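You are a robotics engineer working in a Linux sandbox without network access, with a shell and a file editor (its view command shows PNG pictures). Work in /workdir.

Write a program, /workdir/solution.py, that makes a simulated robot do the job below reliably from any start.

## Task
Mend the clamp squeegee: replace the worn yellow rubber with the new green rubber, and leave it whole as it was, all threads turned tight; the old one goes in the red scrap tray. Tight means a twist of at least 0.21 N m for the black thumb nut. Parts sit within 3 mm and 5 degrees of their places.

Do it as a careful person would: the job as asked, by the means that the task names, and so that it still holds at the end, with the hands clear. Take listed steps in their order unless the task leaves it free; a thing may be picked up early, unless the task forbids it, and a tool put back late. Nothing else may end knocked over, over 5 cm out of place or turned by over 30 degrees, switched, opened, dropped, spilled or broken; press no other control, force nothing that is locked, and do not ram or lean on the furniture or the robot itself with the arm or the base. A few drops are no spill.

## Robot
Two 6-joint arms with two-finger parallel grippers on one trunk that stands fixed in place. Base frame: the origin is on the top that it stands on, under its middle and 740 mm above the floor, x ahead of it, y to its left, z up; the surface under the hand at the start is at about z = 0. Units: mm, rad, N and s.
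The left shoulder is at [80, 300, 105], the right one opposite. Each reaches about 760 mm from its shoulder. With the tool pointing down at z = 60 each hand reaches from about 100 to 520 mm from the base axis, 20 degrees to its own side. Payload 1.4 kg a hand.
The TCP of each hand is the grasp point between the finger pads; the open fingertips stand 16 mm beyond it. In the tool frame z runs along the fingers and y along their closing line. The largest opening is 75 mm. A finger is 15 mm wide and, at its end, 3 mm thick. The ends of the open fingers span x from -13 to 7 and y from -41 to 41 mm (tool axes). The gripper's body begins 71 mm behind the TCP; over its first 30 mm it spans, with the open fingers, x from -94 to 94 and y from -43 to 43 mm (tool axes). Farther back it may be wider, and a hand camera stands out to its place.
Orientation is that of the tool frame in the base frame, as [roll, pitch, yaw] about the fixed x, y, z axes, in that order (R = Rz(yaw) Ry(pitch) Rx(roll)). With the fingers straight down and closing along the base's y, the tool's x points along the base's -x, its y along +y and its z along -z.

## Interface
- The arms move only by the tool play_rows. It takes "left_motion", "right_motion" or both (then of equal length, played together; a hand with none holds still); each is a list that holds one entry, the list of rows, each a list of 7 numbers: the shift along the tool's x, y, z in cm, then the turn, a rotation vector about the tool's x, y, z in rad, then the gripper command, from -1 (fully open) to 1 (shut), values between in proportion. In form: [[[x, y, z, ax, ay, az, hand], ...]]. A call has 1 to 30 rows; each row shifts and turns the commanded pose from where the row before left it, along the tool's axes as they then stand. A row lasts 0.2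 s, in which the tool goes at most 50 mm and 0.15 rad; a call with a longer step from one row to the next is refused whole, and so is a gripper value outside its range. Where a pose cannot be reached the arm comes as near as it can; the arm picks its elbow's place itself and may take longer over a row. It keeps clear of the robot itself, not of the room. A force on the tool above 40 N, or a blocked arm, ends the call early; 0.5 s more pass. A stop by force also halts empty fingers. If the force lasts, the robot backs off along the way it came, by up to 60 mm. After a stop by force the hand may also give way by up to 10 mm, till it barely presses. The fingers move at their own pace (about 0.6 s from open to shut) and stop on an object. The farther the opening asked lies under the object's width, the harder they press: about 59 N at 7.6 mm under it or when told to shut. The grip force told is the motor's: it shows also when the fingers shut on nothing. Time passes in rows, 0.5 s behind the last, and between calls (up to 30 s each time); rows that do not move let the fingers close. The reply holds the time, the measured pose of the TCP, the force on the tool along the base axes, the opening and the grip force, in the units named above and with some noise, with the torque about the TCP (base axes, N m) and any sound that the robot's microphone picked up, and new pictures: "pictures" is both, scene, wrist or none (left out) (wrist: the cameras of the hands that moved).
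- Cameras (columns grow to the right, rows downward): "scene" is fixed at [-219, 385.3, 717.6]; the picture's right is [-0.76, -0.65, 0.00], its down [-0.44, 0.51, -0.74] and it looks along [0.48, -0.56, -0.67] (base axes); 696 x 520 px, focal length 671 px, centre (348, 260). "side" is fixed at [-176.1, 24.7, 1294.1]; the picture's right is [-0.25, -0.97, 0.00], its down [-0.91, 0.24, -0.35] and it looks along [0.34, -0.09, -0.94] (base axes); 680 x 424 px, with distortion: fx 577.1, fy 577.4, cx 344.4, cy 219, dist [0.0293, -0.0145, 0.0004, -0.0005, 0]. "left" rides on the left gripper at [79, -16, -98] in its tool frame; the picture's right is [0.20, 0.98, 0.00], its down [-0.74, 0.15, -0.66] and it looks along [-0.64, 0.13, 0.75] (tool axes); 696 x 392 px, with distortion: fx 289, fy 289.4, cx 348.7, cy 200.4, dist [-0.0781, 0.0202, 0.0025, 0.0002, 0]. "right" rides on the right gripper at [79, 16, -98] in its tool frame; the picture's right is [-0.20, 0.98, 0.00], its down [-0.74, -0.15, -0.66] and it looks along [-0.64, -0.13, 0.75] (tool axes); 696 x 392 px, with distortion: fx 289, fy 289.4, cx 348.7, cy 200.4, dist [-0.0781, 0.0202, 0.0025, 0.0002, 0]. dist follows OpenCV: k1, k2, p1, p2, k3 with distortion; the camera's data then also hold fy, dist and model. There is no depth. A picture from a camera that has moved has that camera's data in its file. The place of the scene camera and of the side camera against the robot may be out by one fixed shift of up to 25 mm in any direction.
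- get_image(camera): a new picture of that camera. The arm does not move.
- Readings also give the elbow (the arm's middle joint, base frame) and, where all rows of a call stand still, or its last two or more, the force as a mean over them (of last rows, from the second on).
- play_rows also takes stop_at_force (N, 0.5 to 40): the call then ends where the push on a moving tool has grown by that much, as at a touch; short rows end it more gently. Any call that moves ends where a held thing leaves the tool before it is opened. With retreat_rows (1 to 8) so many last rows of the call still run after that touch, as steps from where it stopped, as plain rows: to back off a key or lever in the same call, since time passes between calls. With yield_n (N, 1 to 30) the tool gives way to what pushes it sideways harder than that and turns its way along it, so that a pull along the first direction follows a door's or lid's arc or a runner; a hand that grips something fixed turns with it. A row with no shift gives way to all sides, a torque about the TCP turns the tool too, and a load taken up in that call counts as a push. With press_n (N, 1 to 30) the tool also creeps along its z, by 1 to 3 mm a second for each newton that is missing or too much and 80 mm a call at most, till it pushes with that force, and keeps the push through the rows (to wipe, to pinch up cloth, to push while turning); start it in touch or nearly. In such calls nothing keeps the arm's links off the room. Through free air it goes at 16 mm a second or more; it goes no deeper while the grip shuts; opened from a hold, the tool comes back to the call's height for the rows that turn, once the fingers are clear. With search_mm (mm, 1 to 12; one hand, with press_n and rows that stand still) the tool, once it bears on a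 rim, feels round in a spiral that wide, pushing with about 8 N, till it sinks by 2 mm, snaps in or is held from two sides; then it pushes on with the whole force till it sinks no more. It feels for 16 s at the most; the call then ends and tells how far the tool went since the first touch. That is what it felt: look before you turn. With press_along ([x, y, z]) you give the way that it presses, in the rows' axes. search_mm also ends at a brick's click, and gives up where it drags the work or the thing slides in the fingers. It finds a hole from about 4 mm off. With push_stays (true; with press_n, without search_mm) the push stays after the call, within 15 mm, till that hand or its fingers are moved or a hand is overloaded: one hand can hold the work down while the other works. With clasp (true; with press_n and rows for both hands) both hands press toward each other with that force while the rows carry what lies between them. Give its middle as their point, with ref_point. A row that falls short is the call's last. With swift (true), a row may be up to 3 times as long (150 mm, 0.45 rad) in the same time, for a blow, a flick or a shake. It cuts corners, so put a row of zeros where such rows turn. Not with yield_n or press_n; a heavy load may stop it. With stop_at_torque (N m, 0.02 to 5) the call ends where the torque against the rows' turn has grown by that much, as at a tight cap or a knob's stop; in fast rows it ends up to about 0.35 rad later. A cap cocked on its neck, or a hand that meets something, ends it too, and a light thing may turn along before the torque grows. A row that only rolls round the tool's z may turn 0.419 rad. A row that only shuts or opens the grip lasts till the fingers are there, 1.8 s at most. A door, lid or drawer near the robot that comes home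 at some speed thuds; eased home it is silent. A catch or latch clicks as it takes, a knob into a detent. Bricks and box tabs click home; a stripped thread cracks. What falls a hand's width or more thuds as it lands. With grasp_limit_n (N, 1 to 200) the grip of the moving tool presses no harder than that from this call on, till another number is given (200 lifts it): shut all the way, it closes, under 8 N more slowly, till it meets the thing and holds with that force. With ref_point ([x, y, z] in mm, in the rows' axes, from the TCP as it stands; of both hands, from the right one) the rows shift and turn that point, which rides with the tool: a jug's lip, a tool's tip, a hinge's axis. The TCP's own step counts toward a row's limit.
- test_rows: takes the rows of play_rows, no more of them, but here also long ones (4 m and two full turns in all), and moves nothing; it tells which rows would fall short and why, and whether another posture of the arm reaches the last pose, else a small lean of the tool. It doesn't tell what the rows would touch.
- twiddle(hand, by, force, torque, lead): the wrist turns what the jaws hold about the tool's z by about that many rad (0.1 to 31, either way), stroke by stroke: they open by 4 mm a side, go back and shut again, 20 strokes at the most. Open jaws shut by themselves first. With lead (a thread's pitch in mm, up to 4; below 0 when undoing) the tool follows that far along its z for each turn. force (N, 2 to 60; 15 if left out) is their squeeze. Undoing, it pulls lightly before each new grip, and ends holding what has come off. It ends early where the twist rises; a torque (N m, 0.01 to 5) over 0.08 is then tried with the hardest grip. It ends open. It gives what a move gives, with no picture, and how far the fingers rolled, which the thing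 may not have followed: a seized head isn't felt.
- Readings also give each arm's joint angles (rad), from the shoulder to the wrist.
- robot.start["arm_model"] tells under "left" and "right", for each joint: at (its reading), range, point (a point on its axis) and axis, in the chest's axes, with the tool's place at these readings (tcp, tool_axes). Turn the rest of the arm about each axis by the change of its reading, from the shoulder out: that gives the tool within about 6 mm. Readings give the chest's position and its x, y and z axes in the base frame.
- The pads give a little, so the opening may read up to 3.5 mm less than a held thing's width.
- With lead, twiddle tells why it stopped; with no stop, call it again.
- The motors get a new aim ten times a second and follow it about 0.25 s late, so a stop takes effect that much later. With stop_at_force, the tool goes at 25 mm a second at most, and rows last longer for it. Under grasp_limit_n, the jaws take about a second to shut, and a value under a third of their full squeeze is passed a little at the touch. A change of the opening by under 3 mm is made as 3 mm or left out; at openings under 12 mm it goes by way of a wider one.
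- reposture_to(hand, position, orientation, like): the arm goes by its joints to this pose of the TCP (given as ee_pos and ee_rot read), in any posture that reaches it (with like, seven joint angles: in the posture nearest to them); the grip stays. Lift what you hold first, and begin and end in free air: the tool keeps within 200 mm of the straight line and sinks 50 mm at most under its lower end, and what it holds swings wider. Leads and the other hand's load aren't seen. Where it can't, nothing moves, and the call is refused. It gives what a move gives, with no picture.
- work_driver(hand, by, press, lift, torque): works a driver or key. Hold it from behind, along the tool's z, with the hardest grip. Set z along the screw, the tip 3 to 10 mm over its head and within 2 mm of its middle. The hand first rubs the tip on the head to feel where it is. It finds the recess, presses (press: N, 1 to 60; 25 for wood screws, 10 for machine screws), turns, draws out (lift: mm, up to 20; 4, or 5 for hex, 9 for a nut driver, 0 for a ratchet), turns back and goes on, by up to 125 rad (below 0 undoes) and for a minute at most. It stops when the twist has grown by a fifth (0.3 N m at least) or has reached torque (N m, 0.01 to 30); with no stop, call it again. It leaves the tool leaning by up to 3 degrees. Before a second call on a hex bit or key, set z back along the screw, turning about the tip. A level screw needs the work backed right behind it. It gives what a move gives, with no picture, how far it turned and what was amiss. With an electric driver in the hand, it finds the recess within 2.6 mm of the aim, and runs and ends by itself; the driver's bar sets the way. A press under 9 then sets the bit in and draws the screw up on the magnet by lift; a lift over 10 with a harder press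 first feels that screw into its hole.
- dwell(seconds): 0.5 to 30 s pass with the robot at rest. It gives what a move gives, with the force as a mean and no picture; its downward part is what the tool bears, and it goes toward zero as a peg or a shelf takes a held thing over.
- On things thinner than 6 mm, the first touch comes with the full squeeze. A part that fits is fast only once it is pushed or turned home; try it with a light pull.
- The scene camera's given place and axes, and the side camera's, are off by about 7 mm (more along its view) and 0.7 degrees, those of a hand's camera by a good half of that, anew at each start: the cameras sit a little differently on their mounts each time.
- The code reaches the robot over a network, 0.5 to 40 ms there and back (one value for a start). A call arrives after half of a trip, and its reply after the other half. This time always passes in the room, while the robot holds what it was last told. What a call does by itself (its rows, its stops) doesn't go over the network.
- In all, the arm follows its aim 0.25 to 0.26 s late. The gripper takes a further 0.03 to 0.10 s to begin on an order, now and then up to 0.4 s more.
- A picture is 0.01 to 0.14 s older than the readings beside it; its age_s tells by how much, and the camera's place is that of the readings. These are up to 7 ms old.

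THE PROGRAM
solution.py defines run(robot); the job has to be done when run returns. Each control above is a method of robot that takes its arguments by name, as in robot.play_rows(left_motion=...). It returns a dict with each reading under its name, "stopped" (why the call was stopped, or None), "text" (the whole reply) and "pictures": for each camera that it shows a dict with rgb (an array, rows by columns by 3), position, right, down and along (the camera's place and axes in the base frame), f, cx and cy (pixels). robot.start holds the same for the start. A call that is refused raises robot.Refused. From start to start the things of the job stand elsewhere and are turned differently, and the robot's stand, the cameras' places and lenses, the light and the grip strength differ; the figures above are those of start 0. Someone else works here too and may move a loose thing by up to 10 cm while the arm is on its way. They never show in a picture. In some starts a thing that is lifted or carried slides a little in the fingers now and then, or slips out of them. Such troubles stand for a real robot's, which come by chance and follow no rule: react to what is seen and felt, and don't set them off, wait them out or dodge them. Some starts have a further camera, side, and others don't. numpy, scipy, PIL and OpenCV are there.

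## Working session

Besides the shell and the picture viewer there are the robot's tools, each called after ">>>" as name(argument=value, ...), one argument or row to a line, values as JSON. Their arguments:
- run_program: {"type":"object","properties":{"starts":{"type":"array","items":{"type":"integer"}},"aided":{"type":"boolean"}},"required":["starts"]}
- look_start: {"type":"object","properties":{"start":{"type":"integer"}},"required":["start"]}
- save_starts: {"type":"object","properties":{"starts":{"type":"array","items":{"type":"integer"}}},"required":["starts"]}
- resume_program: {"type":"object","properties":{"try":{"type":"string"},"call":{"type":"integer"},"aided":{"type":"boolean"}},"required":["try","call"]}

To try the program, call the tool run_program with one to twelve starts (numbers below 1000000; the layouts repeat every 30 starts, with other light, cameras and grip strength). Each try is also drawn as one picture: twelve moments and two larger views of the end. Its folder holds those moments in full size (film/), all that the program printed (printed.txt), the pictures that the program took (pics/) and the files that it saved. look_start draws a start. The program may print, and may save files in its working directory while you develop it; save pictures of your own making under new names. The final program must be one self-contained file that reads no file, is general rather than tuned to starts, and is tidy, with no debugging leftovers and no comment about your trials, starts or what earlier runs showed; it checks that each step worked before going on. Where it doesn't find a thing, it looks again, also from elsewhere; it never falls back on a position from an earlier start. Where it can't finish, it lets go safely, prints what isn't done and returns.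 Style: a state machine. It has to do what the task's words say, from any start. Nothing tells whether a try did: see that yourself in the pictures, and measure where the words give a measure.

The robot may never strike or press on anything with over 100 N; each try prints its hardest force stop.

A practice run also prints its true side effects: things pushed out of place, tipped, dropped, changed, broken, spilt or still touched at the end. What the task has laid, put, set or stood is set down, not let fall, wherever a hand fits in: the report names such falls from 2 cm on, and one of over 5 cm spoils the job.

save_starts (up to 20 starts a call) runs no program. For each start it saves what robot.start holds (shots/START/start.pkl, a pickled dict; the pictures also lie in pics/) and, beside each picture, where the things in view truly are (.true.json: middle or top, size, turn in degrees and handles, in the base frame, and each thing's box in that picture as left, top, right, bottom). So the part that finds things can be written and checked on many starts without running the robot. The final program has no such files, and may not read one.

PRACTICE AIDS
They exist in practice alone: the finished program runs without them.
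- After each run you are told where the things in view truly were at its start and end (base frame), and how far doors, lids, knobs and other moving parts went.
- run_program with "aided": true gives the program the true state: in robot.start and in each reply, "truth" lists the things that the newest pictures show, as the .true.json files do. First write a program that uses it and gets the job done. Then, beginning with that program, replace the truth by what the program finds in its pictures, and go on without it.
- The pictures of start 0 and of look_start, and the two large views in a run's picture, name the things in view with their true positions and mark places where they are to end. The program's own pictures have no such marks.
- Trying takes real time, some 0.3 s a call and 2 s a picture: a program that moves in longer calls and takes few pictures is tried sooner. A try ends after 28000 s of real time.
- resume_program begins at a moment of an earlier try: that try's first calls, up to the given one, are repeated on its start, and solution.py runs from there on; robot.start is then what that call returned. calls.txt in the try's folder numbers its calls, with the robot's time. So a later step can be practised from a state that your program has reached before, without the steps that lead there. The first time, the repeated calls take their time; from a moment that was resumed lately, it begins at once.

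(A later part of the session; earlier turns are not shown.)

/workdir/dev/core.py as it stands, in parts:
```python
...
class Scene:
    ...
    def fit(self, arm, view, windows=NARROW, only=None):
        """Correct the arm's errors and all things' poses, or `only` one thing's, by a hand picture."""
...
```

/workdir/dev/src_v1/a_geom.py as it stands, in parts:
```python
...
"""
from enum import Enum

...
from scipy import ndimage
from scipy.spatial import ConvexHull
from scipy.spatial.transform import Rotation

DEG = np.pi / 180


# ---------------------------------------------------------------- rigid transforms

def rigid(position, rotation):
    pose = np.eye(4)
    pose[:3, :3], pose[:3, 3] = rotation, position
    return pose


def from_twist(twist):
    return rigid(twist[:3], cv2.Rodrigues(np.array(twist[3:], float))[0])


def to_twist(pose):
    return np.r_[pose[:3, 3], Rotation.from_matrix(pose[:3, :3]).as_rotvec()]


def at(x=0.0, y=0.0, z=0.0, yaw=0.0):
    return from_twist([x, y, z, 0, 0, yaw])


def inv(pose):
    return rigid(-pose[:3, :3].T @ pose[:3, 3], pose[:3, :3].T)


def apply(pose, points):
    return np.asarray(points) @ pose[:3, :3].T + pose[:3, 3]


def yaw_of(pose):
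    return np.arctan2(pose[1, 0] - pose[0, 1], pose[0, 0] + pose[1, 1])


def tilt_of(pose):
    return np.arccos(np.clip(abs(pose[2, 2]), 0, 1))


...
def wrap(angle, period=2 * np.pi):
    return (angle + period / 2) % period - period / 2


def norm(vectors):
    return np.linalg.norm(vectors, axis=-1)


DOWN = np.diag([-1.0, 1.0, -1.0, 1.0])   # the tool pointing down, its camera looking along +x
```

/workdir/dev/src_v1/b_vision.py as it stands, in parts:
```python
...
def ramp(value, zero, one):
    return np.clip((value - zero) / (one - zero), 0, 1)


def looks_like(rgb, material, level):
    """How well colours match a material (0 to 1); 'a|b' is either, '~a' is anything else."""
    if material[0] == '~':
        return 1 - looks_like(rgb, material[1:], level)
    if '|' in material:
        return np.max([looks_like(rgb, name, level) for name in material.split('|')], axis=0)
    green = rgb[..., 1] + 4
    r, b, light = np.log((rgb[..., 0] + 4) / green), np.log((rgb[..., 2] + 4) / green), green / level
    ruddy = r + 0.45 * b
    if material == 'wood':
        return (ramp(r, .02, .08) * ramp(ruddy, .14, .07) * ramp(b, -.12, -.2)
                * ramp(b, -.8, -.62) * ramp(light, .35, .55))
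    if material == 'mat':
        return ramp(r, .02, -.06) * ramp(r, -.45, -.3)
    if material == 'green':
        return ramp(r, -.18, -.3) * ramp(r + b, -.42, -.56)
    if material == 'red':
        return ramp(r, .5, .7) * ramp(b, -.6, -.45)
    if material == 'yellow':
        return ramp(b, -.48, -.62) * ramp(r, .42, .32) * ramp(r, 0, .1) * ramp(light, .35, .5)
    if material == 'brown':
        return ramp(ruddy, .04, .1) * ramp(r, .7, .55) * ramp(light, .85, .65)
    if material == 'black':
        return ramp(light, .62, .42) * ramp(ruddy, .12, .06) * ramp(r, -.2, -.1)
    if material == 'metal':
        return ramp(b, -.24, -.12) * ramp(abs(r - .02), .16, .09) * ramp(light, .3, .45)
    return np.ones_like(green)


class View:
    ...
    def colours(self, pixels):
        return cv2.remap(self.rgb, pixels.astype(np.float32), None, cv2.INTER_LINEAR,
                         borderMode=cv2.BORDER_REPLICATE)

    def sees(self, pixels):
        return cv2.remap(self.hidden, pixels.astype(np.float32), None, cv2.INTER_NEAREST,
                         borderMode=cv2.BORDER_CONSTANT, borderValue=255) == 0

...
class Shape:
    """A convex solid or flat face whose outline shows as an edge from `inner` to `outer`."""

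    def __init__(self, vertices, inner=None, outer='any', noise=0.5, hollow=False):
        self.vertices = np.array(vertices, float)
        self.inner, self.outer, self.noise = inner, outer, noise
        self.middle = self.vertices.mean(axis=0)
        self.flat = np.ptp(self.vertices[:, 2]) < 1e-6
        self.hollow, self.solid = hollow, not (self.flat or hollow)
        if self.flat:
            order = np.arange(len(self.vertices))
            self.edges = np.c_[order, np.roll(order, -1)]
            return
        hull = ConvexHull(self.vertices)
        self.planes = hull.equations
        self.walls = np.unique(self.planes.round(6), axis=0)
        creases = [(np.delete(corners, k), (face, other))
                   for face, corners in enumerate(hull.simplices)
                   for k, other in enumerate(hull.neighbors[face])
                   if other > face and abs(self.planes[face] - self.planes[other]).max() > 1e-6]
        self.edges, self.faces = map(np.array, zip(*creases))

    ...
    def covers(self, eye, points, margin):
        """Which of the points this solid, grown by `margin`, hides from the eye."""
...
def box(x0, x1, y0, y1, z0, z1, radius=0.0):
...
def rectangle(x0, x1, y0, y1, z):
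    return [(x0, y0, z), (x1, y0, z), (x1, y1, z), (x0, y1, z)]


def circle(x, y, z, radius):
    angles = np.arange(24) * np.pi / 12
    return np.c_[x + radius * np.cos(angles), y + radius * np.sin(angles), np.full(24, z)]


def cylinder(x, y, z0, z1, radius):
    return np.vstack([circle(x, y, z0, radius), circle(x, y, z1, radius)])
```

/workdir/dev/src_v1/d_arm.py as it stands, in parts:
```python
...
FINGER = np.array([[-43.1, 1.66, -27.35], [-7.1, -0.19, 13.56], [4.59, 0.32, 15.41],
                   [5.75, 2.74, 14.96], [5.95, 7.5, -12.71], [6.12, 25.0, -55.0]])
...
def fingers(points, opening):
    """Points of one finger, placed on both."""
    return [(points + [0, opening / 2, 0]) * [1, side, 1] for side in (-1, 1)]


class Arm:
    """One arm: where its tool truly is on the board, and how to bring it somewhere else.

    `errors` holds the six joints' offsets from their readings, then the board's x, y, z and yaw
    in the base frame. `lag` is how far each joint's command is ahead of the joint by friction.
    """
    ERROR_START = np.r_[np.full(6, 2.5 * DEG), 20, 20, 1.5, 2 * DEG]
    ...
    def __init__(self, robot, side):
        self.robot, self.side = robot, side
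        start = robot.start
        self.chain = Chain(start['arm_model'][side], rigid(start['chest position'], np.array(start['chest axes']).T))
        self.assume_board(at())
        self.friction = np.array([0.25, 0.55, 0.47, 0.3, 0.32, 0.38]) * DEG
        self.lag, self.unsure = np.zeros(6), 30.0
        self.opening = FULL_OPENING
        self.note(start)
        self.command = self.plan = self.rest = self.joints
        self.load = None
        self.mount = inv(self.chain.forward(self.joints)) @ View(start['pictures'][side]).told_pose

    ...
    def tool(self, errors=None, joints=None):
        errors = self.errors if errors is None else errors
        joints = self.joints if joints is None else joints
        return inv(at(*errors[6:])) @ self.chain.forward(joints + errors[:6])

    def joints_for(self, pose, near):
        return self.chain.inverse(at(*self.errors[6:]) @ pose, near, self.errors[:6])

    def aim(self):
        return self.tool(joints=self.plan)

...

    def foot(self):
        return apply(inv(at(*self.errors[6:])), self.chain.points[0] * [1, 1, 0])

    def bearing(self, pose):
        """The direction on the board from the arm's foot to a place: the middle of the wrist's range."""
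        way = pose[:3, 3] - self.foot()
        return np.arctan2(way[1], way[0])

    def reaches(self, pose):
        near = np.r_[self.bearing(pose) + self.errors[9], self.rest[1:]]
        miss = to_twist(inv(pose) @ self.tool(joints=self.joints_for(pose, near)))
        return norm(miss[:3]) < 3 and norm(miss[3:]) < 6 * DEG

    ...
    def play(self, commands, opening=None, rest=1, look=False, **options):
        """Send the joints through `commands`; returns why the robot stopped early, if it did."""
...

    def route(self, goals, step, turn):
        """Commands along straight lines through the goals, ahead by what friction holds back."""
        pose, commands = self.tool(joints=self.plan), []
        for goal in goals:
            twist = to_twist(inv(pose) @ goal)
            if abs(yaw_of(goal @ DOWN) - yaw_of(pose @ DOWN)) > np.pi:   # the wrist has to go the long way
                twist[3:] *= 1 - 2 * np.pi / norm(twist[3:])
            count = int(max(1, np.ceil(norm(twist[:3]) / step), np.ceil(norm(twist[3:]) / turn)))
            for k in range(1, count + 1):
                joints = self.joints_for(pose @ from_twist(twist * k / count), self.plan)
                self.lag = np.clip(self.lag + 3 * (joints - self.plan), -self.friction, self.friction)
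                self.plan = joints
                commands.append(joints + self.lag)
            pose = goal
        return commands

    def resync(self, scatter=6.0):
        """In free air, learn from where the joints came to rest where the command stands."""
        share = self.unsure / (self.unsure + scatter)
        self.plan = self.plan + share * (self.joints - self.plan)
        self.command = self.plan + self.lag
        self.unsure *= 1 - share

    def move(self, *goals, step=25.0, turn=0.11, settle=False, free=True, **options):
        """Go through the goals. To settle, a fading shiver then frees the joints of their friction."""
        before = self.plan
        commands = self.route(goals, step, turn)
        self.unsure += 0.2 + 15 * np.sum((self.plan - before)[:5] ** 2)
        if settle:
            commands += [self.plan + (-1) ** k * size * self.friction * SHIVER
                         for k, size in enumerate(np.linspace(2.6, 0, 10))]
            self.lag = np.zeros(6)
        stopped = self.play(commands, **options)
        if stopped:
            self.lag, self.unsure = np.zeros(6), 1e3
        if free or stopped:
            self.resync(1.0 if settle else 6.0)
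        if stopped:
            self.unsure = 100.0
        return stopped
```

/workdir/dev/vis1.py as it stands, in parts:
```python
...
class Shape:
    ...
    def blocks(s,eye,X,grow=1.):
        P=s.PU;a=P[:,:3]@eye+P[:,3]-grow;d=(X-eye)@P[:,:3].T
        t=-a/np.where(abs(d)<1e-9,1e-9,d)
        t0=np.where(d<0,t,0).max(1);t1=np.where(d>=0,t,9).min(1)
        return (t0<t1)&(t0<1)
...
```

View /workdir/tmp/m.png

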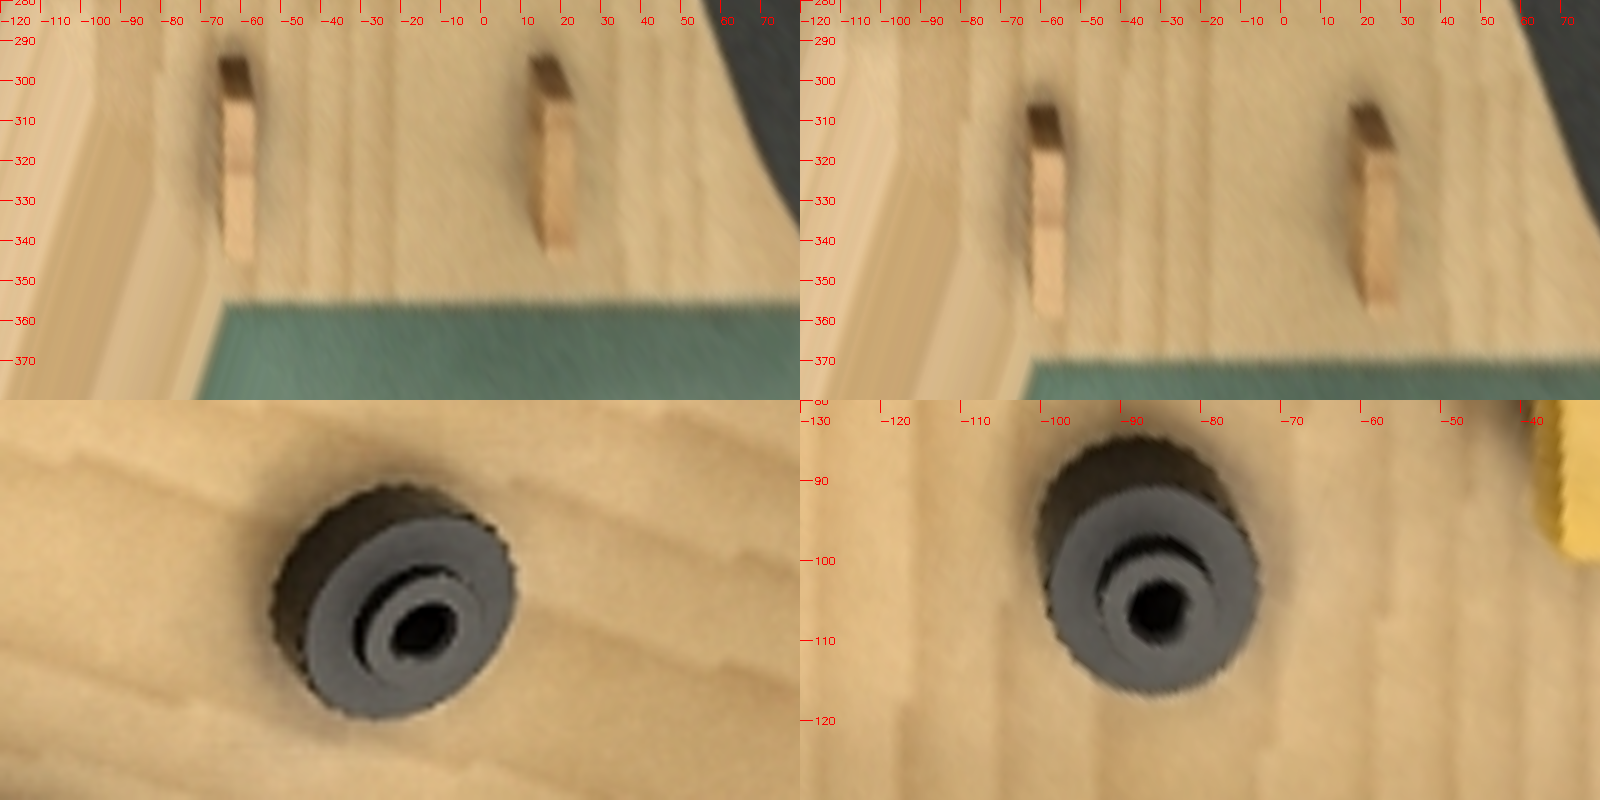

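```bash
cd /workdir/dev; python3 - <<'E'
import re
def sub(f,a,b,n=1):
    s=open(f).read(); assert s.count(a)>=1,(f,a); open(f,'w').write(s.replace(a,b) if n==0 else s.replace(a,b,n))
f='src/a_geom.py'
sub(f,'''def inv(pose):''','''def leaned(angle):
    """A turn that tips the z axis toward x."""
    return from_twist([0, 0, 0, 0, angle, 0])


def inv(pose):''')
sub(f,"np.arccos(np.clip(abs(pose[2, 2]), 0, 1))","np.arccos(np.clip(pose[2, 2], -1, 1))")
sub(f,'''DEG = np.pi / 180
''','''DEG = np.pi / 180


class Setback(Exception):
    """A step did not work out; `thing` is what has to be looked for before it is tried again."""

    def __init__(self, trouble, thing=None):
        super().__init__(f'the {thing.name} {trouble}' if thing else trouble)
        self.thing = thing
''')
f='src/b_vision.py'
sub(f,'''    """How well colours match a material (0 to 1); 'a|b' is either, '~a' is anything else."""''','''    """How well colours match a material (0 to 1); '~name' stands for anything else."""''')
sub(f,'''    if '|' in material:
        return np.max([looks_like(rgb, name, level) for name in material.split('|')], axis=0)
''','')
sub(f,'''    return np.ones_like(green)''','''    if material == 'dark':   # black, or grey where it shines
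        return np.maximum(looks_like(rgb, 'black', level), looks_like(rgb, 'metal', level) * ramp(light, .95, .75))
    return np.ones_like(green)''')
sub(f,'''outer='any', noise=0.5, hollow=False):''','''outer='any', noise=0.5, kind='side', hollow=False):''')
sub(f,'''self.inner, self.outer, self.noise = inner, outer, noise''','''self.inner, self.outer, self.noise, self.kind = inner, outer, noise, kind''')
E
cat > src/c_things.py <<'E'

# ---------------------------------------------------------------- the things of the job

BOARD_TOP, PLATE_TOP, RUBBER_TOP, BAR_TOP, STUD_TOP = 9.0, 17.0, 26.0, 38.0, 46.0
BOARD_SIZE = (-160, 120, -370, 370)
TRAY_FLOOR = 4.0
STUDS = (-60.0, 60.0)
HARDEST = 200            # as a limit on the squeeze: none
ENOUGH_POINTS = 24       # of an outline, to judge it by
FAIR, GOOD = 0.36, 0.7   # shares of an outline that a picture bears out


def shares(kinds, fitting):
    """For each kind of outline that shows, the share of its points that fit."""
    return {kind: fitting[kinds == kind].mean() for kind in set(kinds) if np.sum(kinds == kind) >= 8}


class Thing:
    """A rigid thing: its shapes, and its `marks` (a material and a face each) to find it by from afar."""
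    postures = [at()]   # the ways it may lie under a mark

    def __init__(self, name, pose, marks, shapes):
        self.name, self.pose, self.marks, self.shapes = name, pose, marks, shapes
        self.corners = np.vstack([shape.vertices for shape in shapes])
        self.holder = None   # while an arm holds it, `pose` is given in that arm's tool frame
        self.match = 0.0     # how well the last picture bore out its outline, from 0 to 1
        self.lost = False    # whether it was missed where it should have shown
        self.doubt = self.spread(1, 0, 0, 0.4)

    @property
    def seen(self):
        return self.match > FAIR

    def place(self):
        return self.holder.tool() @ self.pose if self.holder else self.pose

    def bottom(self):
        return apply(self.place(), self.corners)[:, 2].min()

    def spread(self, xy, z, tilt, yaw):
        """A covariance of its pose, from deviations along the board's axes in mm and degrees."""
        axes = np.kron(np.eye(2), self.place()[:3, :3])
        return axes.T @ np.diag(np.square([xy, xy, z, tilt * DEG, tilt * DEG, yaw * DEG]) + 1e-10) @ axes

    def unsettle(self, *deviations):
        self.doubt = self.doubt + self.spread(*deviations)

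    def judge(self, points, kinds, fitting):
        """Its ends or holes have to fit as well as its sides, or a shift along it would pass unnoticed."""
        fits = shares(np.where(abs(points[:, 1]) > self.corners[:, 1].max() - 4, 'end', kinds), fitting)
        along = [fits[kind] for kind in ('end', 'hole') if kind in fits] or [GOOD]
        return min(fits.get('side', 0), 0.7 * max(along) + 0.3 * min(along))


class Board(Thing):
    def __init__(self):
        face = rectangle(*BOARD_SIZE, BOARD_TOP)
        cleats = [box(x0, x1, side * y0, side * y1, BOARD_TOP, 15) for side in (-1, 1)
                  for x0, x1, y0, y1 in ((-26.5, -16.5, 65, 95), (35, 85, 101.5, 111.5))]
        rests = [box(x - 4, x + 4, 305, 345, BOARD_TOP, PLATE_TOP) for x in (-60, 20)]
        super().__init__('board', at(), [('wood', face)],
                         [Shape(face, 'wood', 'mat', 0.4), *map(Shape, cleats + rests)])

    def spread(self, *deviations):
        """The board is the frame of all places, so there is no doubt about its own."""
        return super().spread(0, 0, 0, 0)

    def judge(self, points, kinds, fitting):
        return fitting.mean()


class Handle(Thing):
    def __init__(self):
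        studs = [Shape(cylinder(0, y, PLATE_TOP, STUD_TOP, 2.8)) for y in STUDS]
        super().__init__('handle', at(), [('brown', rectangle(49, 90, -100, 100, 35))], [
            Shape(box(48.7, 89.6, -99.7, 99.7, 18.5, 38.4, 6.6), 'brown', '~brown', 1.2),
            Shape(rectangle(-15, 90, -100, 100, PLATE_TOP - 0.2), 'metal', '~metal'),
            Shape(box(-15, 90, -100, 100, BOARD_TOP, PLATE_TOP)), Shape(box(50, 91, -99, 99, 16, 25)), *studs])


class Tray(Thing):
    def __init__(self):
        walls = [box(*extent, 0, 21.5) for side in (-1, 1)
                 for extent in ((side * 50, side * 54, -122, 122), (-52, 52, side * 120, side * 124))]
        super().__init__('scrap tray', at(-20, -270, BOARD_TOP, -np.pi / 2),
                         [('red', rectangle(-55, 55, -125, 125, 16))],
                         [Shape(box(-55.2, 55.2, -125.3, 125.3, 0, 22, 3.4), 'red', '~red', 1.0, hollow=True),
                          Shape(box(-52, 52, -122, 122, 1, TRAY_FLOOR)), *map(Shape, walls)])


class Part(Thing):
    """A thing to pick up; its origin is on its underside, in the middle between its holes.

    `grasp` is the tool's pose on it for fitting it, and `width` the opening that the fingers then read.
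    """
    holes = [(0, y, 0) for y in STUDS]
    squeeze = HARDEST

    def grasps(self):
        """The ways to hold it as it lies, each with how far it falls short of the best."""
        return [(abs(y) / 15 + yaw / 9, at(y=y) @ self.grasp @ at(yaw=yaw))
                for y in range(-45, 46, 15) for yaw in (0, np.pi)]

    def squash(self, opening):
        """Take the shape that it has between fingers this far apart."""


class Rubber(Part):
    postures = [at(), at(-20, yaw=np.pi)]
    grasp, width, squeeze = at(-10, -5, 16.5, np.pi / 2) @ DOWN, 48.5, 20

    def __init__(self, name, pose, colour):
        self.colour = colour
        self.squash(np.inf)
        super().__init__(name, pose, [(colour, rectangle(-35, 15, -100, 100, 9))], self.shapes)

    def squash(self, opening):
        half = np.clip(opening + 0.15, 46, 50) / 2
        self.shapes = [Shape(box(-10 - half, -10 + half, -100, 100, 0, 9), self.colour, '~' + self.colour),
                       *[Shape(circle(0, y, 9, 3.75), 'any', self.colour, 0.8, 'hole') for y in STUDS]]


class Bar(Part):
    grasp, width = at(0, -5, 17.5, np.pi / 2) @ DOWN, 27.4

    def __init__(self):
        face = rectangle(-14, 14, -100, 100, 11.8)
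        holes = [Shape(circle(0, y, 11.9, 3.7), 'any', 'metal', kind='hole') for y in STUDS]
        super().__init__('clamp bar', at(z=RUBBER_TOP), [('metal', face)],
                         [Shape(box(-14, 14, -100, 100, 0, 12)), Shape(face, 'metal'), *holes])


class Nut(Part):
    """A knurled disc on a narrow hub. It may lie upright, upside down or on its rim."""
    MIDDLE = at(z=10.2)   # of the disc
    holes = [(0, 0, 0)]
    grasp, width = at(-3.5, 0, 18.5) @ DOWN, 26.8

    def __init__(self, name, stud):
        marks = [(material, circle(0, 0, 12, 15)) for material in ('black', 'dark')]
        super().__init__(name, at(0, stud, BAR_TOP), marks, [
            Shape(cylinder(0, 0, 4.7, 15.7, 13.7), 'dark', 'lighter', 0.8),
            Shape(cylinder(0, 0, 0.2, 4.7, 7), 'dark', 'lighter', 0.8, 'hub'),
            Shape(circle(0, 0, 16, 3.15), 'black', 'lighter', kind='hole'),
            Shape(circle(0, 0, 0, 4.0), 'black', 'lighter', kind='hole')])
        self.stud = stud
        self.postures = [at(), at(z=16) @ leaned(np.pi)] + [
            at(z=13.9, yaw=yaw) @ leaned(np.pi / 2) @ inv(self.MIDDLE) for yaw in np.arange(10) * np.pi / 5]

    def judge(self, points, kinds, fitting):
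        """Part of a nut's rim may melt into its shadow, but its hole or its hub always shows."""
        fits = shares(kinds, fitting)
        return min(0.15 + 0.85 * fits.get('side', 0), fits.get('hole', fits.get('hub', 0)))

    def grasps(self):
        """Grips across the rim. One that leans the way the nut is tipped leaves more room to right it."""
        middle, axis, choices = (self.pose @ self.MIDDLE)[:3, 3], self.pose[:3, 2], []
        for yaw in np.arctan2(axis[1], axis[0]) + np.arange(0, 360, 180 if norm(axis[:2]) > 0.25 else 15) * DEG:
            tipped = wrap(np.arctan2(axis[:2] @ [np.cos(yaw), np.sin(yaw)], axis[2]) - 1) + 1
            for lean in (-0.35, 0, 0.3, LEANS[1]):
                left_over = abs(np.clip(lean - tipped, *LEANS) - (lean - tipped))
                hold = at(*middle, yaw) @ leaned(lean) @ inv(self.MIDDLE) @ self.grasp
                choices += [(20 * left_over + 9 * abs(lean) + rise / 2, inv(self.pose) @ at(z=rise) @ hold)
                            for rise in (0, 2, 4)]
        return choices

E
python3 - <<'E'
def sub(f,a,b,n=1):
    s=open(f).read(); assert s.count(a)>=1,(f,a); open(f,'w').write(s.replace(a,b) if n==0 else s.replace(a,b,n))
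f='/workdir/dev/src/c_things.py'
sub(f,"ENOUGH_POINTS = 24 ","LEANS = (-0.83, 0.56)    # how far the hand can lean over the board, toward its camera and away from it\nENOUGH_POINTS = 24 ")
f='/workdir/dev/src/d_arm.py'
sub(f,'''    return [(points + [0, opening / 2, 0]) * [1, side, 1] for side in (-1, 1)]
''','''    return [(points + [0, opening / 2, 0]) * [1, side, 1] for side in (-1, 1)]


def hand_points(opening):
    """Points on the edges of the fingers and on the camera, which are what may run into things."""
    edge = np.vstack([[-92, 0, -52], FINGER])
    camera = [(x, y, z) for x, z in ((88, -93), (102, -107)) for y in range(-30, 31, 10)]
    return np.vstack([*fingers(np.vstack(np.linspace(edge[:-1], edge[1:], 10)), opening), camera])
''')
sub(f,'''        self.command = self.plan = self.rest = self.joints
''','''        self.command = self.plan = self.rest = self.sighted_at = self.joints
''')
sub(f,'''    def foot(self):''','''    def grown_doubt(self):
        """The covariance of `errors`, which grows with the way gone since the last picture."""
        way = norm((self.joints - self.sighted_at) * [1, 1, 1, 1, 1, 0.3])
        return self.doubt + np.diag(np.square(self.ERROR_DRIFT * (0.7 + min(way, 2))))

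    def is_out(self):
        return abs(self.plan - self.rest).max() > 0.15

    def foot(self):''')
sub(f,'''    def reaches(self, pose):''','''    def heading(self, pose):
        """A tool pose's yaw, counted so that it does not jump within the wrist's range."""
        return self.bearing(pose) + wrap(yaw_of(pose @ DOWN) - self.bearing(pose))

    def between(self, start, goal, step, turn):
        """Tool poses on the straight way from `start` to `goal`, at most that far apart."""
        ends = [np.r_[pose[:3, 3], self.heading(pose), to_twist(at(yaw=-self.heading(pose)) @ pose @ DOWN)[3:]]
                for pose in (start, goal)]
        way = ends[1] - ends[0]
        count = int(np.ceil(max(1, norm(way[:3]) / step, norm(way[3:]) / turn)))
        return [at(*row[:4]) @ from_twist([0, 0, 0, *row[4:]]) @ DOWN for row in np.linspace(*ends, count + 1)[1:]]

    def reaches(self, pose):''')
s=open(f).read()
a=s.index("    def route(self, goals"); b=s.index("    def resync(")
s=s[:a]+'''    def route(self, goals, step, turn):
        """Commands along straight lines through the goals, ahead by what friction holds back."""
        commands = []
        for start, goal in zip([self.aim(), *goals], goals):
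            for pose in self.between(start, goal, step, turn):
                joints = self.joints_for(pose, self.plan)
                self.lag = np.clip(self.lag + 3 * (joints - self.plan), -self.friction, self.friction)
                self.plan = joints
                commands.append(joints + self.lag)
        return commands

'''+s[b:]
a=s.index("        stopped = self.play(commands, **options)")
s=s[:a]+'''        stopped = self.play(commands, **options)
        if stopped:   # the robot's command now stands where the joints do
            self.command = self.plan = self.joints
            self.lag, self.unsure = np.zeros(6), 100.0
            if 'stop_at_torque' not in options:
                raise Setback(f'the {self.side} arm {stopped}')
        elif free:
            self.resync(1.0 if settle else 6.0)
        return stopped

    def grip(self, opening, **options):
        self.move(opening=opening, free=False, **options)

'''
open(f,'w').write(s)
E
cat > src/e_scene.py <<'E'

# ---------------------------------------------------------------- what the cameras tell

NARROW, WIDE, WIDEST = (8, 4, 2.5), (20, 12, 6, 3, 2.5), (40, 30, 20, 12, 8, 4, 2.5)   # search windows, pixels


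def spot(sights, marks, area, yaws, cell, count=1):
    """The likeliest poses of a pattern of marks within an area, in the frame of the cameras' poses.

    The pictures are laid flat at each mark's height, and the pattern is tried at every place and yaw.
    """
    reach = int(max(norm(np.array(face)[:, :2]).max() for _, face in marks) / cell) + 8
    xs, ys = [np.arange(low - reach * cell, high + reach * cell, cell) for low, high in (area[:2], area[2:])]
    ground = np.dstack(np.meshgrid(xs, ys))
    plans = []
    for material, face in marks:
        votes, voters = 0, 0
        for view, camera in sights:
            points = apply(inv(camera), np.insert(ground, 2, face[0][2], axis=2))
            pixels = view.project(points)
            shown = view.sees(pixels) & (points[..., 2] > 20)
            votes += shown * (1.3 * looks_like(view.colours(pixels), material, view.level) - 0.3)
            voters += shown
        plans.append(np.float32(votes / np.maximum(voters, 1)))
    best, best_yaw = -np.inf, 0
    for yaw in yaws:
        score = 0
        for plan, (_, face) in zip(plans, marks):
            stencil = np.zeros((2 * reach + 1,) * 2, np.float32)
            cv2.fillPoly(stencil, [np.int32(16 * (apply(at(yaw=yaw), face)[:, :2] / cell + reach))], 1, shift=4)
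            rim = cv2.dilate(stencil, np.ones((9, 9), np.uint8)) - stencil
            score += cv2.matchTemplate(plan, stencil - 0.6 * rim, cv2.TM_CCORR) / stencil.sum() / len(marks)
        best, best_yaw = np.maximum(best, score), np.where(score > best, yaw, best_yaw)
    found = []
    for _ in range(count):
        row, column = np.unravel_index(np.argmax(best), best.shape)
        if best[row, column] > 0.1:
            found.append(at(xs[column + reach], ys[row + reach], 0, best_yaw[row, column]))
        cv2.circle(best, (int(column), int(row)), int(18 / cell), -1, -1)
    return found


def footprint(points, margin=0.01):
    hull = cv2.convexHull(np.float32(points[:, :2]))
    return cv2.convexHull(np.float32(hull + circle(0, 0, 0, margin)[::3, :2]).reshape(-1, 2))


class Scene:
    """The things on the board, and where they are thought to be."""

    def __init__(self):
        self.board, self.handle, self.tray, self.bar = Board(), Handle(), Tray(), Bar()
        self.old = Rubber('worn rubber', at(z=PLATE_TOP), 'yellow')
        self.new = Rubber('new rubber', at(-20, 335, PLATE_TOP, np.pi / 2), 'green')
        self.nuts = [Nut('right nut', STUDS[0]), Nut('left nut', STUDS[1])]
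        self.things = [self.board, self.handle, self.tray, self.old, self.new, self.bar, *self.nuts]

    def on_studs(self, part):
        holes = apply(inv(self.handle.pose) @ part.place(), part.holes)
        near = np.hypot(holes[:, 0], abs(holes[:, 1]) - STUDS[1]) < 4.5
        return bool(near.all() and holes[:, 2].max() < STUD_TOP - 0.5)

    def riders(self):
        """The parts that go wherever the handle goes."""
        return [part for part in self.things if isinstance(part, Part) and not part.holder and self.on_studs(part)]

    def jostle(self):
        """Allow for the squeegee's play between its cleats after it was touched."""
        self.handle.unsettle(1.2, 0, 0, 0.6)
        for part in self.riders():
            part.unsettle(0.25, 0, 0, 0.15)

    def floor(self, part, points, margin):
        """The height of the highest thing but `part` within `margin` of the points, as seen from above."""
        outline = footprint(points, margin)
        bodies = [apply(thing.place(), shape.vertices) for thing in self.things if thing is not part
                  for shape in thing.shapes if not shape.hollow]
        return max([0.0] + [body[:, 2].max() for body in bodies
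                            if cv2.intersectConvexConvex(outline, cv2.convexHull(np.float32(body[:, :2])))[0] > 0])

    def room(self, part, points):
        """How far each set of points stays from all things but `part`; below zero, one is inside."""
        gaps = [(apply(inv(thing.place()), points) @ shape.walls[:, :3].T + shape.walls[:, 3]).max(-1).min(-1)
                for thing in self.things if thing is not part for shape in thing.shapes if shape.solid]
        return np.min(gaps, axis=0)

    def try_poses(self, arm, view, thing, guesses, deviations):
        """Fit a thing from each of the guesses, and take the best fit if it beats the present one."""
        fits = []
        for guess in guesses:
            fits.append(Fit(self, arm, view, WIDE, (thing, guess, deviations)))
            if fits[-1].matches[thing] > 0.88:
                break
        best = max(fits, key=lambda fit: fit.matches[thing], default=None)
        if best and best.matches[thing] > max(FAIR, thing.match) + 0.1:
            best.accept()


class Fit:
    """The arm's errors and the things' poses that lay the outlines best on a hand camera's picture.

    With a `trial` (a thing, a guess of its pose, and deviations) only that thing is moved.
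    """

    def __init__(self, scene, arm, view, windows, trial=None):
        self.scene, self.arm, self.view, self.trial = scene, arm, view, trial
        self.riders = scene.riders()
        self.starts = {thing: thing.pose for thing in scene.things}
        doubts = {thing: thing.doubt for thing in scene.things}
        if trial:
            thing, self.starts[trial[0]], deviations = trial
            axes = np.kron(np.eye(2), thing.pose[:3, :3].T @ self.starts[thing][:3, :3])
            doubts = {thing: axes.T @ thing.spread(*deviations) @ axes}
        self.blocks = {thing: slice(10 + 6 * k, 16 + 6 * k) for k, thing in enumerate(doubts)}
        root = block_diag(np.linalg.cholesky(arm.grown_doubt()) * (not trial), *map(np.linalg.cholesky, doubts.values()))
        state = np.zeros(len(root))
        for window in windows:
            poses = self.in_camera(root @ state)
            self.edges = {thing: self.find_edges(thing, poses, window) for thing in self.blocks}
            trust = 0.15 * np.concatenate([edges.weights for edges in self.edges.values()])
            for tolerance in (window / 2, window / 4, window / 5):
                misses, slopes = self.linearise(root @ state)
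                miss, slopes = np.concatenate(list(misses.values())), slopes @ root
                weighted = slopes.T * trust / (1 + (miss / max(tolerance, 0.7)) ** 2) ** 2
                information = weighted @ slopes + np.eye(len(root))
                state = state - np.linalg.solve(information, weighted @ miss + state)
        self.change, self.doubt = root @ state, root @ np.linalg.solve(information, root.T)
        self.misses = self.linearise(self.change)[0]
        self.fitting = {thing: (abs(self.misses[thing]) < 1.2) & (edges.weights > 0) for thing, edges in self.edges.items()}
        self.matches = {thing: thing.judge(edges.points, edges.kinds, self.fitting[thing])
                        if len(edges.points) >= ENOUGH_POINTS else 0.0 for thing, edges in self.edges.items()}

    def camera(self, change):
        return self.arm.tool(self.arm.errors + change[:10]) @ self.arm.mount

    def poses(self, change):
        poses = {thing: start @ from_twist(change[self.blocks[thing]]) if thing in self.blocks else start
                 for thing, start in self.starts.items()}
        shift = poses[self.scene.handle] @ inv(self.scene.handle.pose)
        return {thing: shift @ pose if thing in self.riders else pose for thing, pose in poses.items()}

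    def in_camera(self, change):
        camera = self.camera(change)
        return {thing: inv(self.arm.mount if thing.holder else camera) @ pose
                for thing, pose in self.poses(change).items()}

    def find_edges(self, thing, poses, window):
        """A thing's visible outline points, and the edges that the picture has near them."""
        pieces = [Edges(np.zeros((0, 3)), np.zeros((0, 2)), np.zeros((0, 2)), np.zeros(0), np.zeros(0, str))]
        for shape in (shape for shape in thing.shapes if shape.inner):
            points, pixels, normals = shape.outline(self.view, poses[thing])
            if not len(points):
                continue
            shown = self.view.sees(pixels[None])[0]
            for other, pose in poses.items():
                eye, targets = inv(pose)[:3, 3], apply(inv(pose) @ poses[thing], points)
                if other is thing and shape.inner == 'dark':   # no edge shows against more of the same
                    targets = 2 * targets - eye
                for cover in other.shapes:
                    if cover.solid and cover is not shape and not (shape.hollow and other is thing):
                        shown &= ~cover.covers(eye, targets, -0.4 if other is thing else 0.6)
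            if shown.any():
                points, pixels, normals = points[shown], pixels[shown], normals[shown]
                offsets, quality = self.view.find_edges(pixels, normals, shape.inner, shape.outer, window)
                pieces.append(Edges(points, pixels + offsets[:, None] * normals, normals,
                                    quality * (quality > 0.2) / shape.noise ** 2, np.full(len(points), shape.kind)))
        return Edges(*map(np.concatenate, zip(*pieces)))

    def linearise(self, change):
        """By how many pixels each thing's points miss their edges, and how that varies with `change`."""
        camera, poses, project = self.camera(change), self.in_camera(change), self.view.project
        motion = np.array([to_twist(inv(camera) @ self.camera(change[:10] + 1e-5 * unit)) for unit in np.eye(10)]) * 1e5
        misses, slopes = {}, []
        for thing, edges in self.edges.items():
            seen = apply(poses[thing], edges.points)
            miss, *nudged = [((project(seen + nudge) - edges.pixels) * edges.normals).sum(1)
                             for nudge in (0, *1e-3 * np.eye(3))]
            pull = (np.array(nudged) - miss).T * 1e3
            slope = np.zeros((len(seen), len(change)))
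            for body in (thing, self.scene.handle) if thing in self.riders and not self.trial else (thing,):
                along = pull @ poses[body][:3, :3]
                slope[:, self.blocks[body]] = np.c_[along, np.cross(apply(inv(poses[body]), seen), along)]
            if not thing.holder:
                slope[:, :10] = -np.c_[pull, np.cross(seen, pull)] @ motion.T
            misses[thing] = miss
            slopes.append(slope)
        return misses, np.vstack(slopes)

    def missed(self):
        """The things that should show in the picture, but do not."""
        return [thing for thing, fitting in self.fitting.items()
                if len(fitting) >= 2 * ENOUGH_POINTS and fitting.mean() < 0.3 and self.matches[thing] <= FAIR]

    def accept(self):
        for thing, match in self.matches.items():
            thing.match, thing.lost = match, match <= FAIR and (thing.lost or thing in self.missed())
        seen = [thing for thing in self.blocks if thing.seen]
        if not self.trial and any(not thing.holder for thing in seen):
            self.arm.errors, self.arm.doubt = self.arm.errors + self.change[:10], self.doubt[:10, :10]
            self.arm.sighted_at = self.arm.joints
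        if not self.trial and any(thing in self.riders for thing in seen):
            seen.append(self.scene.handle)
        for thing, block in self.blocks.items():
            if thing in seen:
                thing.doubt = self.doubt[block, block]
            else:
                self.change[block] = 0
        for thing, pose in self.poses(self.change).items():
            thing.pose = from_twist(to_twist(pose))

E
python3 - <<'E'
def sub(f,a,b,n=1):
    s=open(f).read(); assert s.count(a)>=1,(f,a); open(f,'w').write(s.replace(a,b) if n==0 else s.replace(a,b,n))
sub('/workdir/dev/src/e_scene.py',"# search windows, pixels\n","# search windows, pixels\nEdges = namedtuple('Edges', 'points pixels normals weights kinds')\n")
sub('/workdir/dev/src/e_scene.py',"def footprint(points, margin=0.01)","def footprint(points, margin)")
sub('/workdir/dev/src/a_geom.py',"from enum import Enum","from collections import namedtuple\nfrom enum import Enum")
sub('/workdir/dev/src/a_geom.py',"from scipy.spatial import","from scipy.linalg import block_diag\nfrom scipy.spatial import")
E
sed -n '/===== START_RIGHT/,/===== TIGHTEN_L/p' /workdir/runs/013_start1/log.txt | grep -v "^     T" | cut -c1-230
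```

```text
===== START_RIGHT_NUT call 197
447 c198 r pick/travel (-72.0 -49.8 80.2 | -0.2 -0.4 36.5) d (0.1 -2.6 0.2 | -0.4 -0.2 0.2) F [ 0.6  0.  -0.1] Mz 0.03 w 43.6 0.1  
  #74 (-71.9 -49.7 80.7 | -0.3 -0.7 36.6) B:0.99 H:0.71 T:0.51 new:0.95 bar:0.98 n0:1.00 n1:0.38 
451 c199 r pick/align (-73.6 -47.7 47.7 | -0.2 0.0 36.5) d (-0.1 0.3 0.2 | -0.1 0.1 0.2) F [ 0.  -0.6 -0.8] Mz 0.04 w 43.6 0.0  
  #75 (-73.2 -48.1 47.6 | -0.2 -0.0 36.3) B:0.99 T:0.52 new:0.97 bar:0.98 n0:1.00 n1:0.00 
454 c200 r pick/align (-72.3 -47.2 27.9 | 0.2 -0.3 36.4) d (1.2 -0.2 0.4 | -0.0 -0.3 0.1) F [0.  0.5 0.1] Mz 0.02 w 43.6 0.1  
  #76 (-72.5 -47.0 27.9 | 0.1 -0.3 36.5) B:0.97 T:0.17 new:1.00 bar:0.94 n0:1.00 
455 c201 r fetch/pick (-72.6 -46.8 27.9 | 0.0 -0.4 36.4) d (0.6 0.2 0.2 | -0.1 -0.1 -0.1) F [0.4 0.2 0. ] Mz -0.01 w 26.9 57.4  
  #77 (-72.6 -46.8 27.8 | 0.1 -0.4 36.3) B:0.98 T:0.11 new:0.94 bar:0.89 n0:1.00 n1:0.00 load(-70.5 -45.5 8.9 | -0.1 0.1 36.3) in(-1.1 -0.1 -0.4 | 0.1 0.4 -0.0) H(-0.5 -1.4 0.0 | -0.0 0.0 0.2)
457 c202 r carry/lift (-72.6 -46.9 36.1 | 0.1 -0.4 36.4) d (0.5 0.1 0.4 | -0.1 -0.2 -0.0) F [ 0.1 -0.4 -0.4] Mz -0.02 w 26.9 57.3  
  #78 (-72.7 -46.9 36.0 | 0.1 -0.4 36.3) B:1.00 T:0.27 new:0.95 bar:0.98 n0:1.00 n1:0.00 load(-70.6 -45.6 17.2 | -0.1 0.1 36.3) in(-1.2 -0.1 -0.4 | 0.1 0.5 -0.0) H(-0.5 -1.4 0.0 | -0.0 0.0 0.2)
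459 c203 r start_nut/carry (-3.5 -63.4 72.8 | 0.2 -0.4 23.6) d (-1.2 -0.8 -1.0 | 0.1 0.1 -0.3) F [-0.4  0.6 -0.2] Mz 0.01 w 26.9 57.1  
  #79 (-3.3 -62.7 72.8 | 0.2 -0.5 23.8) B:0.99 H:0.72 T:0.33 new:0.96 bar:0.86 n0:0.98 n1:0.99 load(-1.1 -61.8 54.1 | 0.2 -0.1 23.8) in(-1.3 -0.1 -0.2 | 0.1 0.4 -0.0) H(-0.6 -1.7 0.0 | -0.0 0.0 0.0)
463 c204 r start_nut (-0.5 -62.6 70.4 | 0.5 0.1 118.6) d (1.5 0.2 -0.3 | -0.0 -0.1 0.3) F [ 0.2  0.3 -1. ] Mz -0.01 w 26.9 57.0  
466 c205 r start_nut/align (1.5 -63.0 68.9 | 0.5 0.0 118.5) d (0.2 -1.3 0.1 | -0.1 -0.0 0.2) F [0.3 0.4 0.5] Mz 0.03 w 26.9 57.1  
  #80 (1.0 -63.8 68.7 | 0.6 0.3 118.3) B:1.00 H:0.61 new:0.23 bar:0.89 n0:0.98 load(-0.0 -61.6 50.1 | 0.2 0.3 118.3) in(-1.3 -0.1 -0.2 | 0.2 0.4 0.0) H(-0.8 -1.2 0.0 | -0.0 0.0 0.1)
469 c206 r start_nut/align (0.1 -63.6 68.6 | 0.5 0.2 118.2) d (-0.2 0.2 -0.1 | 0.2 -0.2 -0.1) F [ 0.8 -0.4 -0.3] Mz -0.02 w 26.9 57.1  
  #81 (0.0 -62.9 68.7 | 0.6 0.3 118.4) B:1.00 H:0.67 new:0.23 bar:0.88 n0:0.97 load(-1.0 -60.8 50.1 | 0.1 0.3 118.5) in(-1.4 -0.1 -0.2 | 0.2 0.4 0.0) H(-0.8 -1.1 0.0 | -0.0 0.0 0.1)
471 c207 r start_nut (1.0 -62.8 62.6 | 0.6 -0.1 118.3) d (-0.0 -0.9 3.9 | -0.2 -0.1 -0.1) F [0.3 1.  3.5] Mz 0.05 w 26.9 57.3  
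476 c208 r start_nut/turn_nut (-0.7 -59.1 62.3 | -0.1 -0.7 -71.4) d (2.7 1.0 4.1 | 0.5 -0.8 -0.6) F [2.2 1.  3.5] Mz 0.03 w 26.9 57.0  
  #82 (-1.1 -59.2 62.5 | -0.3 -0.7 -71.2) B:0.99 H:0.97 T:0.47 new:1.00 bar:0.99 n0:0.98 n1:0.00 load(-0.3 -61.4 43.7 | 0.3 -0.6 -71.2) in(-1.4 -0.2 -0.4 | 0.1 0.6 0.0) H(0.4 -1.3 0.0 | -0.0 0.0 0.1)
477 c209 r start_nut/comes_off (-3.1 -60.1 63.4 | -0.4 -0.2 -71.2) d (2.9 -1.2 -7.1 | -0.0 -0.7 -0.7) F [ 0.9  2.3 -9.4] Mz 0.01 w 26.9 57.4  
478 c210 r start_nut/comes_off (-2.1 -59.7 62.4 | -0.3 -0.1 -71.3) d (2.9 -0.1 -0.1 | -0.0 -0.6 -0.7) F [-0.4 -1.3  2.7] Mz 0.0 w 26.9 57.0  
479 c211 r start_nut/release (-2.2 -59.8 62.1 | -0.3 -0.1 -71.3) d (3.0 -0.2 -0.4 | -0.0 -0.6 -0.7) F [-0.5 -0.5  1.5] Mz 0.02 w 42.9 0.1  
481 c212 r release/travel (-1.7 -59.5 80.9 | -0.2 -0.4 -71.3) d (2.8 0.4 0.9 | 0.3 -0.6 -0.7) F [-0.3  0.3 -0.2] Mz -0.04 w 42.9 0.0  
  #83 (-1.3 -59.5 80.8 | -0.3 -0.4 -71.4) B:0.99 H:0.92 T:0.81 old:0.88 new:0.98 bar:0.99 n0:0.90 
===== START_LEFT_NUT call 212
485 c213 r pick/travel (-74.5 6.2 80.2 | 0.3 0.5 47.5) d (0.1 2.4 0.2 | 0.5 0.1 0.6) F [-0.5 -0.4 -0.7] Mz 0.01 w 42.9 0.0  
  #84 (-73.4 5.1 79.3 | 0.1 0.3 47.1) B:0.95 H:0.92 new:0.93 bar:0.99 n0:0.69 n1:1.00 
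489 c214 r pick/align (-73.2 4.0 47.9 | -0.0 -0.0 47.1) d (-0.4 -0.1 0.4 | -0.0 0.0 0.1) F [-0.9 -0.2 -0.8] Mz 0.02 w 42.9 0.1  
  #85 (-73.7 4.5 47.7 | -0.0 -0.1 47.2) B:1.00 H:0.57 new:0.97 bar:0.98 n0:0.83 n1:1.00 
492 c215 r pick/align (-73.6 3.6 27.5 | -0.2 0.4 47.0) d (-0.9 -0.0 0.0 | 0.1 0.4 0.0) F [ 0.3  0.6 -0.5] Mz -0.01 w 42.9 0.0  
  #86 (-73.8 3.8 27.2 | -0.2 0.3 47.1) B:1.00 H:0.69 new:0.95 bar:0.94 n0:0.98 n1:1.00 
494 c216 r fetch/pick (-73.5 4.0 27.2 | -0.1 0.2 47.1) d (-0.0 -0.1 0.0 | 0.0 -0.0 0.0) F [ 0.6  0.7 -0.1] Mz 0.0 w 26.9 56.6  
  #87 (-73.6 3.7 27.1 | -0.1 0.2 47.1) B:0.99 H:0.71 new:1.00 bar:0.97 n0:0.94 n1:1.00 load(-70.4 6.9 8.9 | -0.2 0.0 47.1) in(1.0 -0.2 0.4 | -0.2 -0.1 0.0) H(-0.4 -1.5 0.0 | -0.0 -0.0 0.2)
495 c217 r carry/lift (-73.4 3.8 35.7 | 0.1 -0.0 46.9) d (0.1 -0.2 0.5 | 0.0 -0.3 -0.1) F [ 0.1  0.2 -0.6] Mz 0.01 w 26.9 56.8  
  #88 (-73.3 4.2 35.8 | 0.1 -0.1 47.0) B:1.00 H:0.70 new:1.00 bar:0.79 n0:0.85 n1:1.00 load(-70.0 7.3 17.7 | 0.0 -0.4 47.1) in(1.0 -0.2 0.4 | -0.3 -0.1 0.1) H(-0.6 -1.6 0.0 | -0.0 0.0 0.2)
498 c218 r start_nut/carry (-4.3 55.1 73.4 | 0.4 0.4 43.8) d (-0.4 -0.0 0.3 | 0.3 -0.1 -0.2) F [-0.1 -0.4 -0.9] Mz -0.01 w 26.9 57.2  
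  #89 (-4.0 55.2 73.2 | 0.5 0.4 43.8) B:0.56 H:0.76 new:1.00 bar:0.45 n0:0.90 n1:1.00 load(-0.7 58.3 55.1 | 0.3 -0.0 43.9) in(1.0 -0.2 0.3 | -0.4 -0.2 0.1) H(-0.9 -1.5 0.0 | -0.0 -0.0 0.1)
502 c219 r start_nut (1.9 55.5 69.4 | -0.7 -0.0 138.9) d (0.3 0.2 -0.8 | 0.1 0.2 0.4) F [1.5 1.  0. ] Mz -0.02 w 26.9 57.4  
505 c220 r start_nut/align (1.7 55.2 68.0 | -0.5 0.2 138.6) d (0.2 0.6 -0.1 | 0.1 0.0 0.1) F [ 0.1  0.1 -1. ] Mz -0.03 w 26.9 56.9  
  #90 (1.1 54.8 67.9 | -0.5 0.6 138.6) B:0.97 H:0.89 new:1.00 bar:0.96 n1:0.98 load(-2.3 57.9 49.7 | -0.1 0.3 138.8) in(1.0 -0.3 0.4 | -0.5 -0.0 0.2) H(-0.9 -1.4 0.0 | -0.0 -0.0 -0.0)
508 c221 r start_nut/align (3.5 56.0 68.0 | -0.5 0.3 138.3) d (-0.5 -1.1 -0.1 | 0.0 0.1 -0.1) F [-0.3  0.  -0.7] Mz 0.02 w 26.9 57.3  
  #91 (3.7 56.1 68.0 | -0.4 0.3 138.2) B:0.97 H:0.83 new:1.00 bar:0.95 n1:0.98 load(0.4 59.2 49.8 | 0.1 -0.0 138.5) in(1.0 -0.3 0.4 | -0.6 -0.1 0.3) H(-0.9 -1.3 0.0 | -0.0 -0.0 -0.1)
511 c222 r start_nut/align (1.9 55.2 67.8 | -0.6 0.3 138.1) d (0.1 0.7 -0.4 | 0.1 0.1 -0.1) F [-0.2 -0.1  0. ] Mz 0.01 w 26.9 56.6  
  #92 (2.1 55.1 67.9 | -0.6 0.4 138.2) B:0.97 H:0.89 new:1.00 bar:0.95 n1:0.98 load(-1.2 58.2 49.8 | -0.1 -0.0 138.5) in(1.0 -0.3 0.4 | -0.6 -0.1 0.4) H(-1.1 -1.2 0.0 | -0.0 -0.0 -0.1)
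513 c223 r start_nut (3.0 56.4 61.8 | -0.3 0.1 137.7) d (-0.0 -0.9 3.6 | -0.4 0.1 -0.4) F [-0.4  1.3  6.7] Mz -0.01 w 27.0 57.2  
518 c224 r start_nut/turn_nut (-2.6 61.9 61.2 | 0.4 0.4 -50.9) d (-1.0 0.5 3.6 | 0.6 0.7 0.0) F [ 0.1 -0.6  1.8] Mz 0.03 w 26.9 56.6  
  #93 (-3.6 61.5 61.8 | 0.2 0.4 -50.9) B:0.97 H:0.68 T:0.86 new:0.89 bar:1.00 n1:1.00 load(-1.1 57.8 43.6 | -0.4 0.9 -50.5) in(1.0 -0.3 0.3 | -0.7 -0.1 0.4) H(-0.8 -1.6 0.0 | -0.0 -0.0 -0.1)
519 c225 r start_nut/comes_off (-3.9 60.5 64.9 | -0.4 0.8 -51.3) d (-0.4 -0.3 -4.9 | -0.1 0.6 -0.4) F [-1.2 -0.  -7.3] Mz 0.08 w 26.9 57.4  
520 c226 r start_nut/comes_off (-2.3 61.2 62.4 | -0.4 0.6 -51.4) d (-0.0 1.3 0.7 | 0.1 0.5 -0.4) F [-1.7 -1.1  0.6] Mz -0.06 w 26.9 57.3  
521 c227 r start_nut/release (-2.3 61.0 61.9 | -0.5 0.6 -51.3) d (0.1 1.2 0.2 | -0.0 0.4 -0.4) F [-0.2  0.2  0.2] Mz 0.02 w 42.9 0.1  
522 c228 r release/travel (-1.8 60.0 81.2 | -0.8 0.3 -51.6) d (1.3 0.9 1.2 | 0.0 -0.0 -0.6) F [ 0.2  0.3 -0.3] Mz 0.01 w 42.9 0.1  
  #94 (-1.9 60.0 80.8 | -0.9 0.2 -51.5) B:0.92 H:0.80 T:0.78 new:0.96 bar:0.97 n1:0.97 
===== TIGHTEN_LEFT_NUT call 228
```

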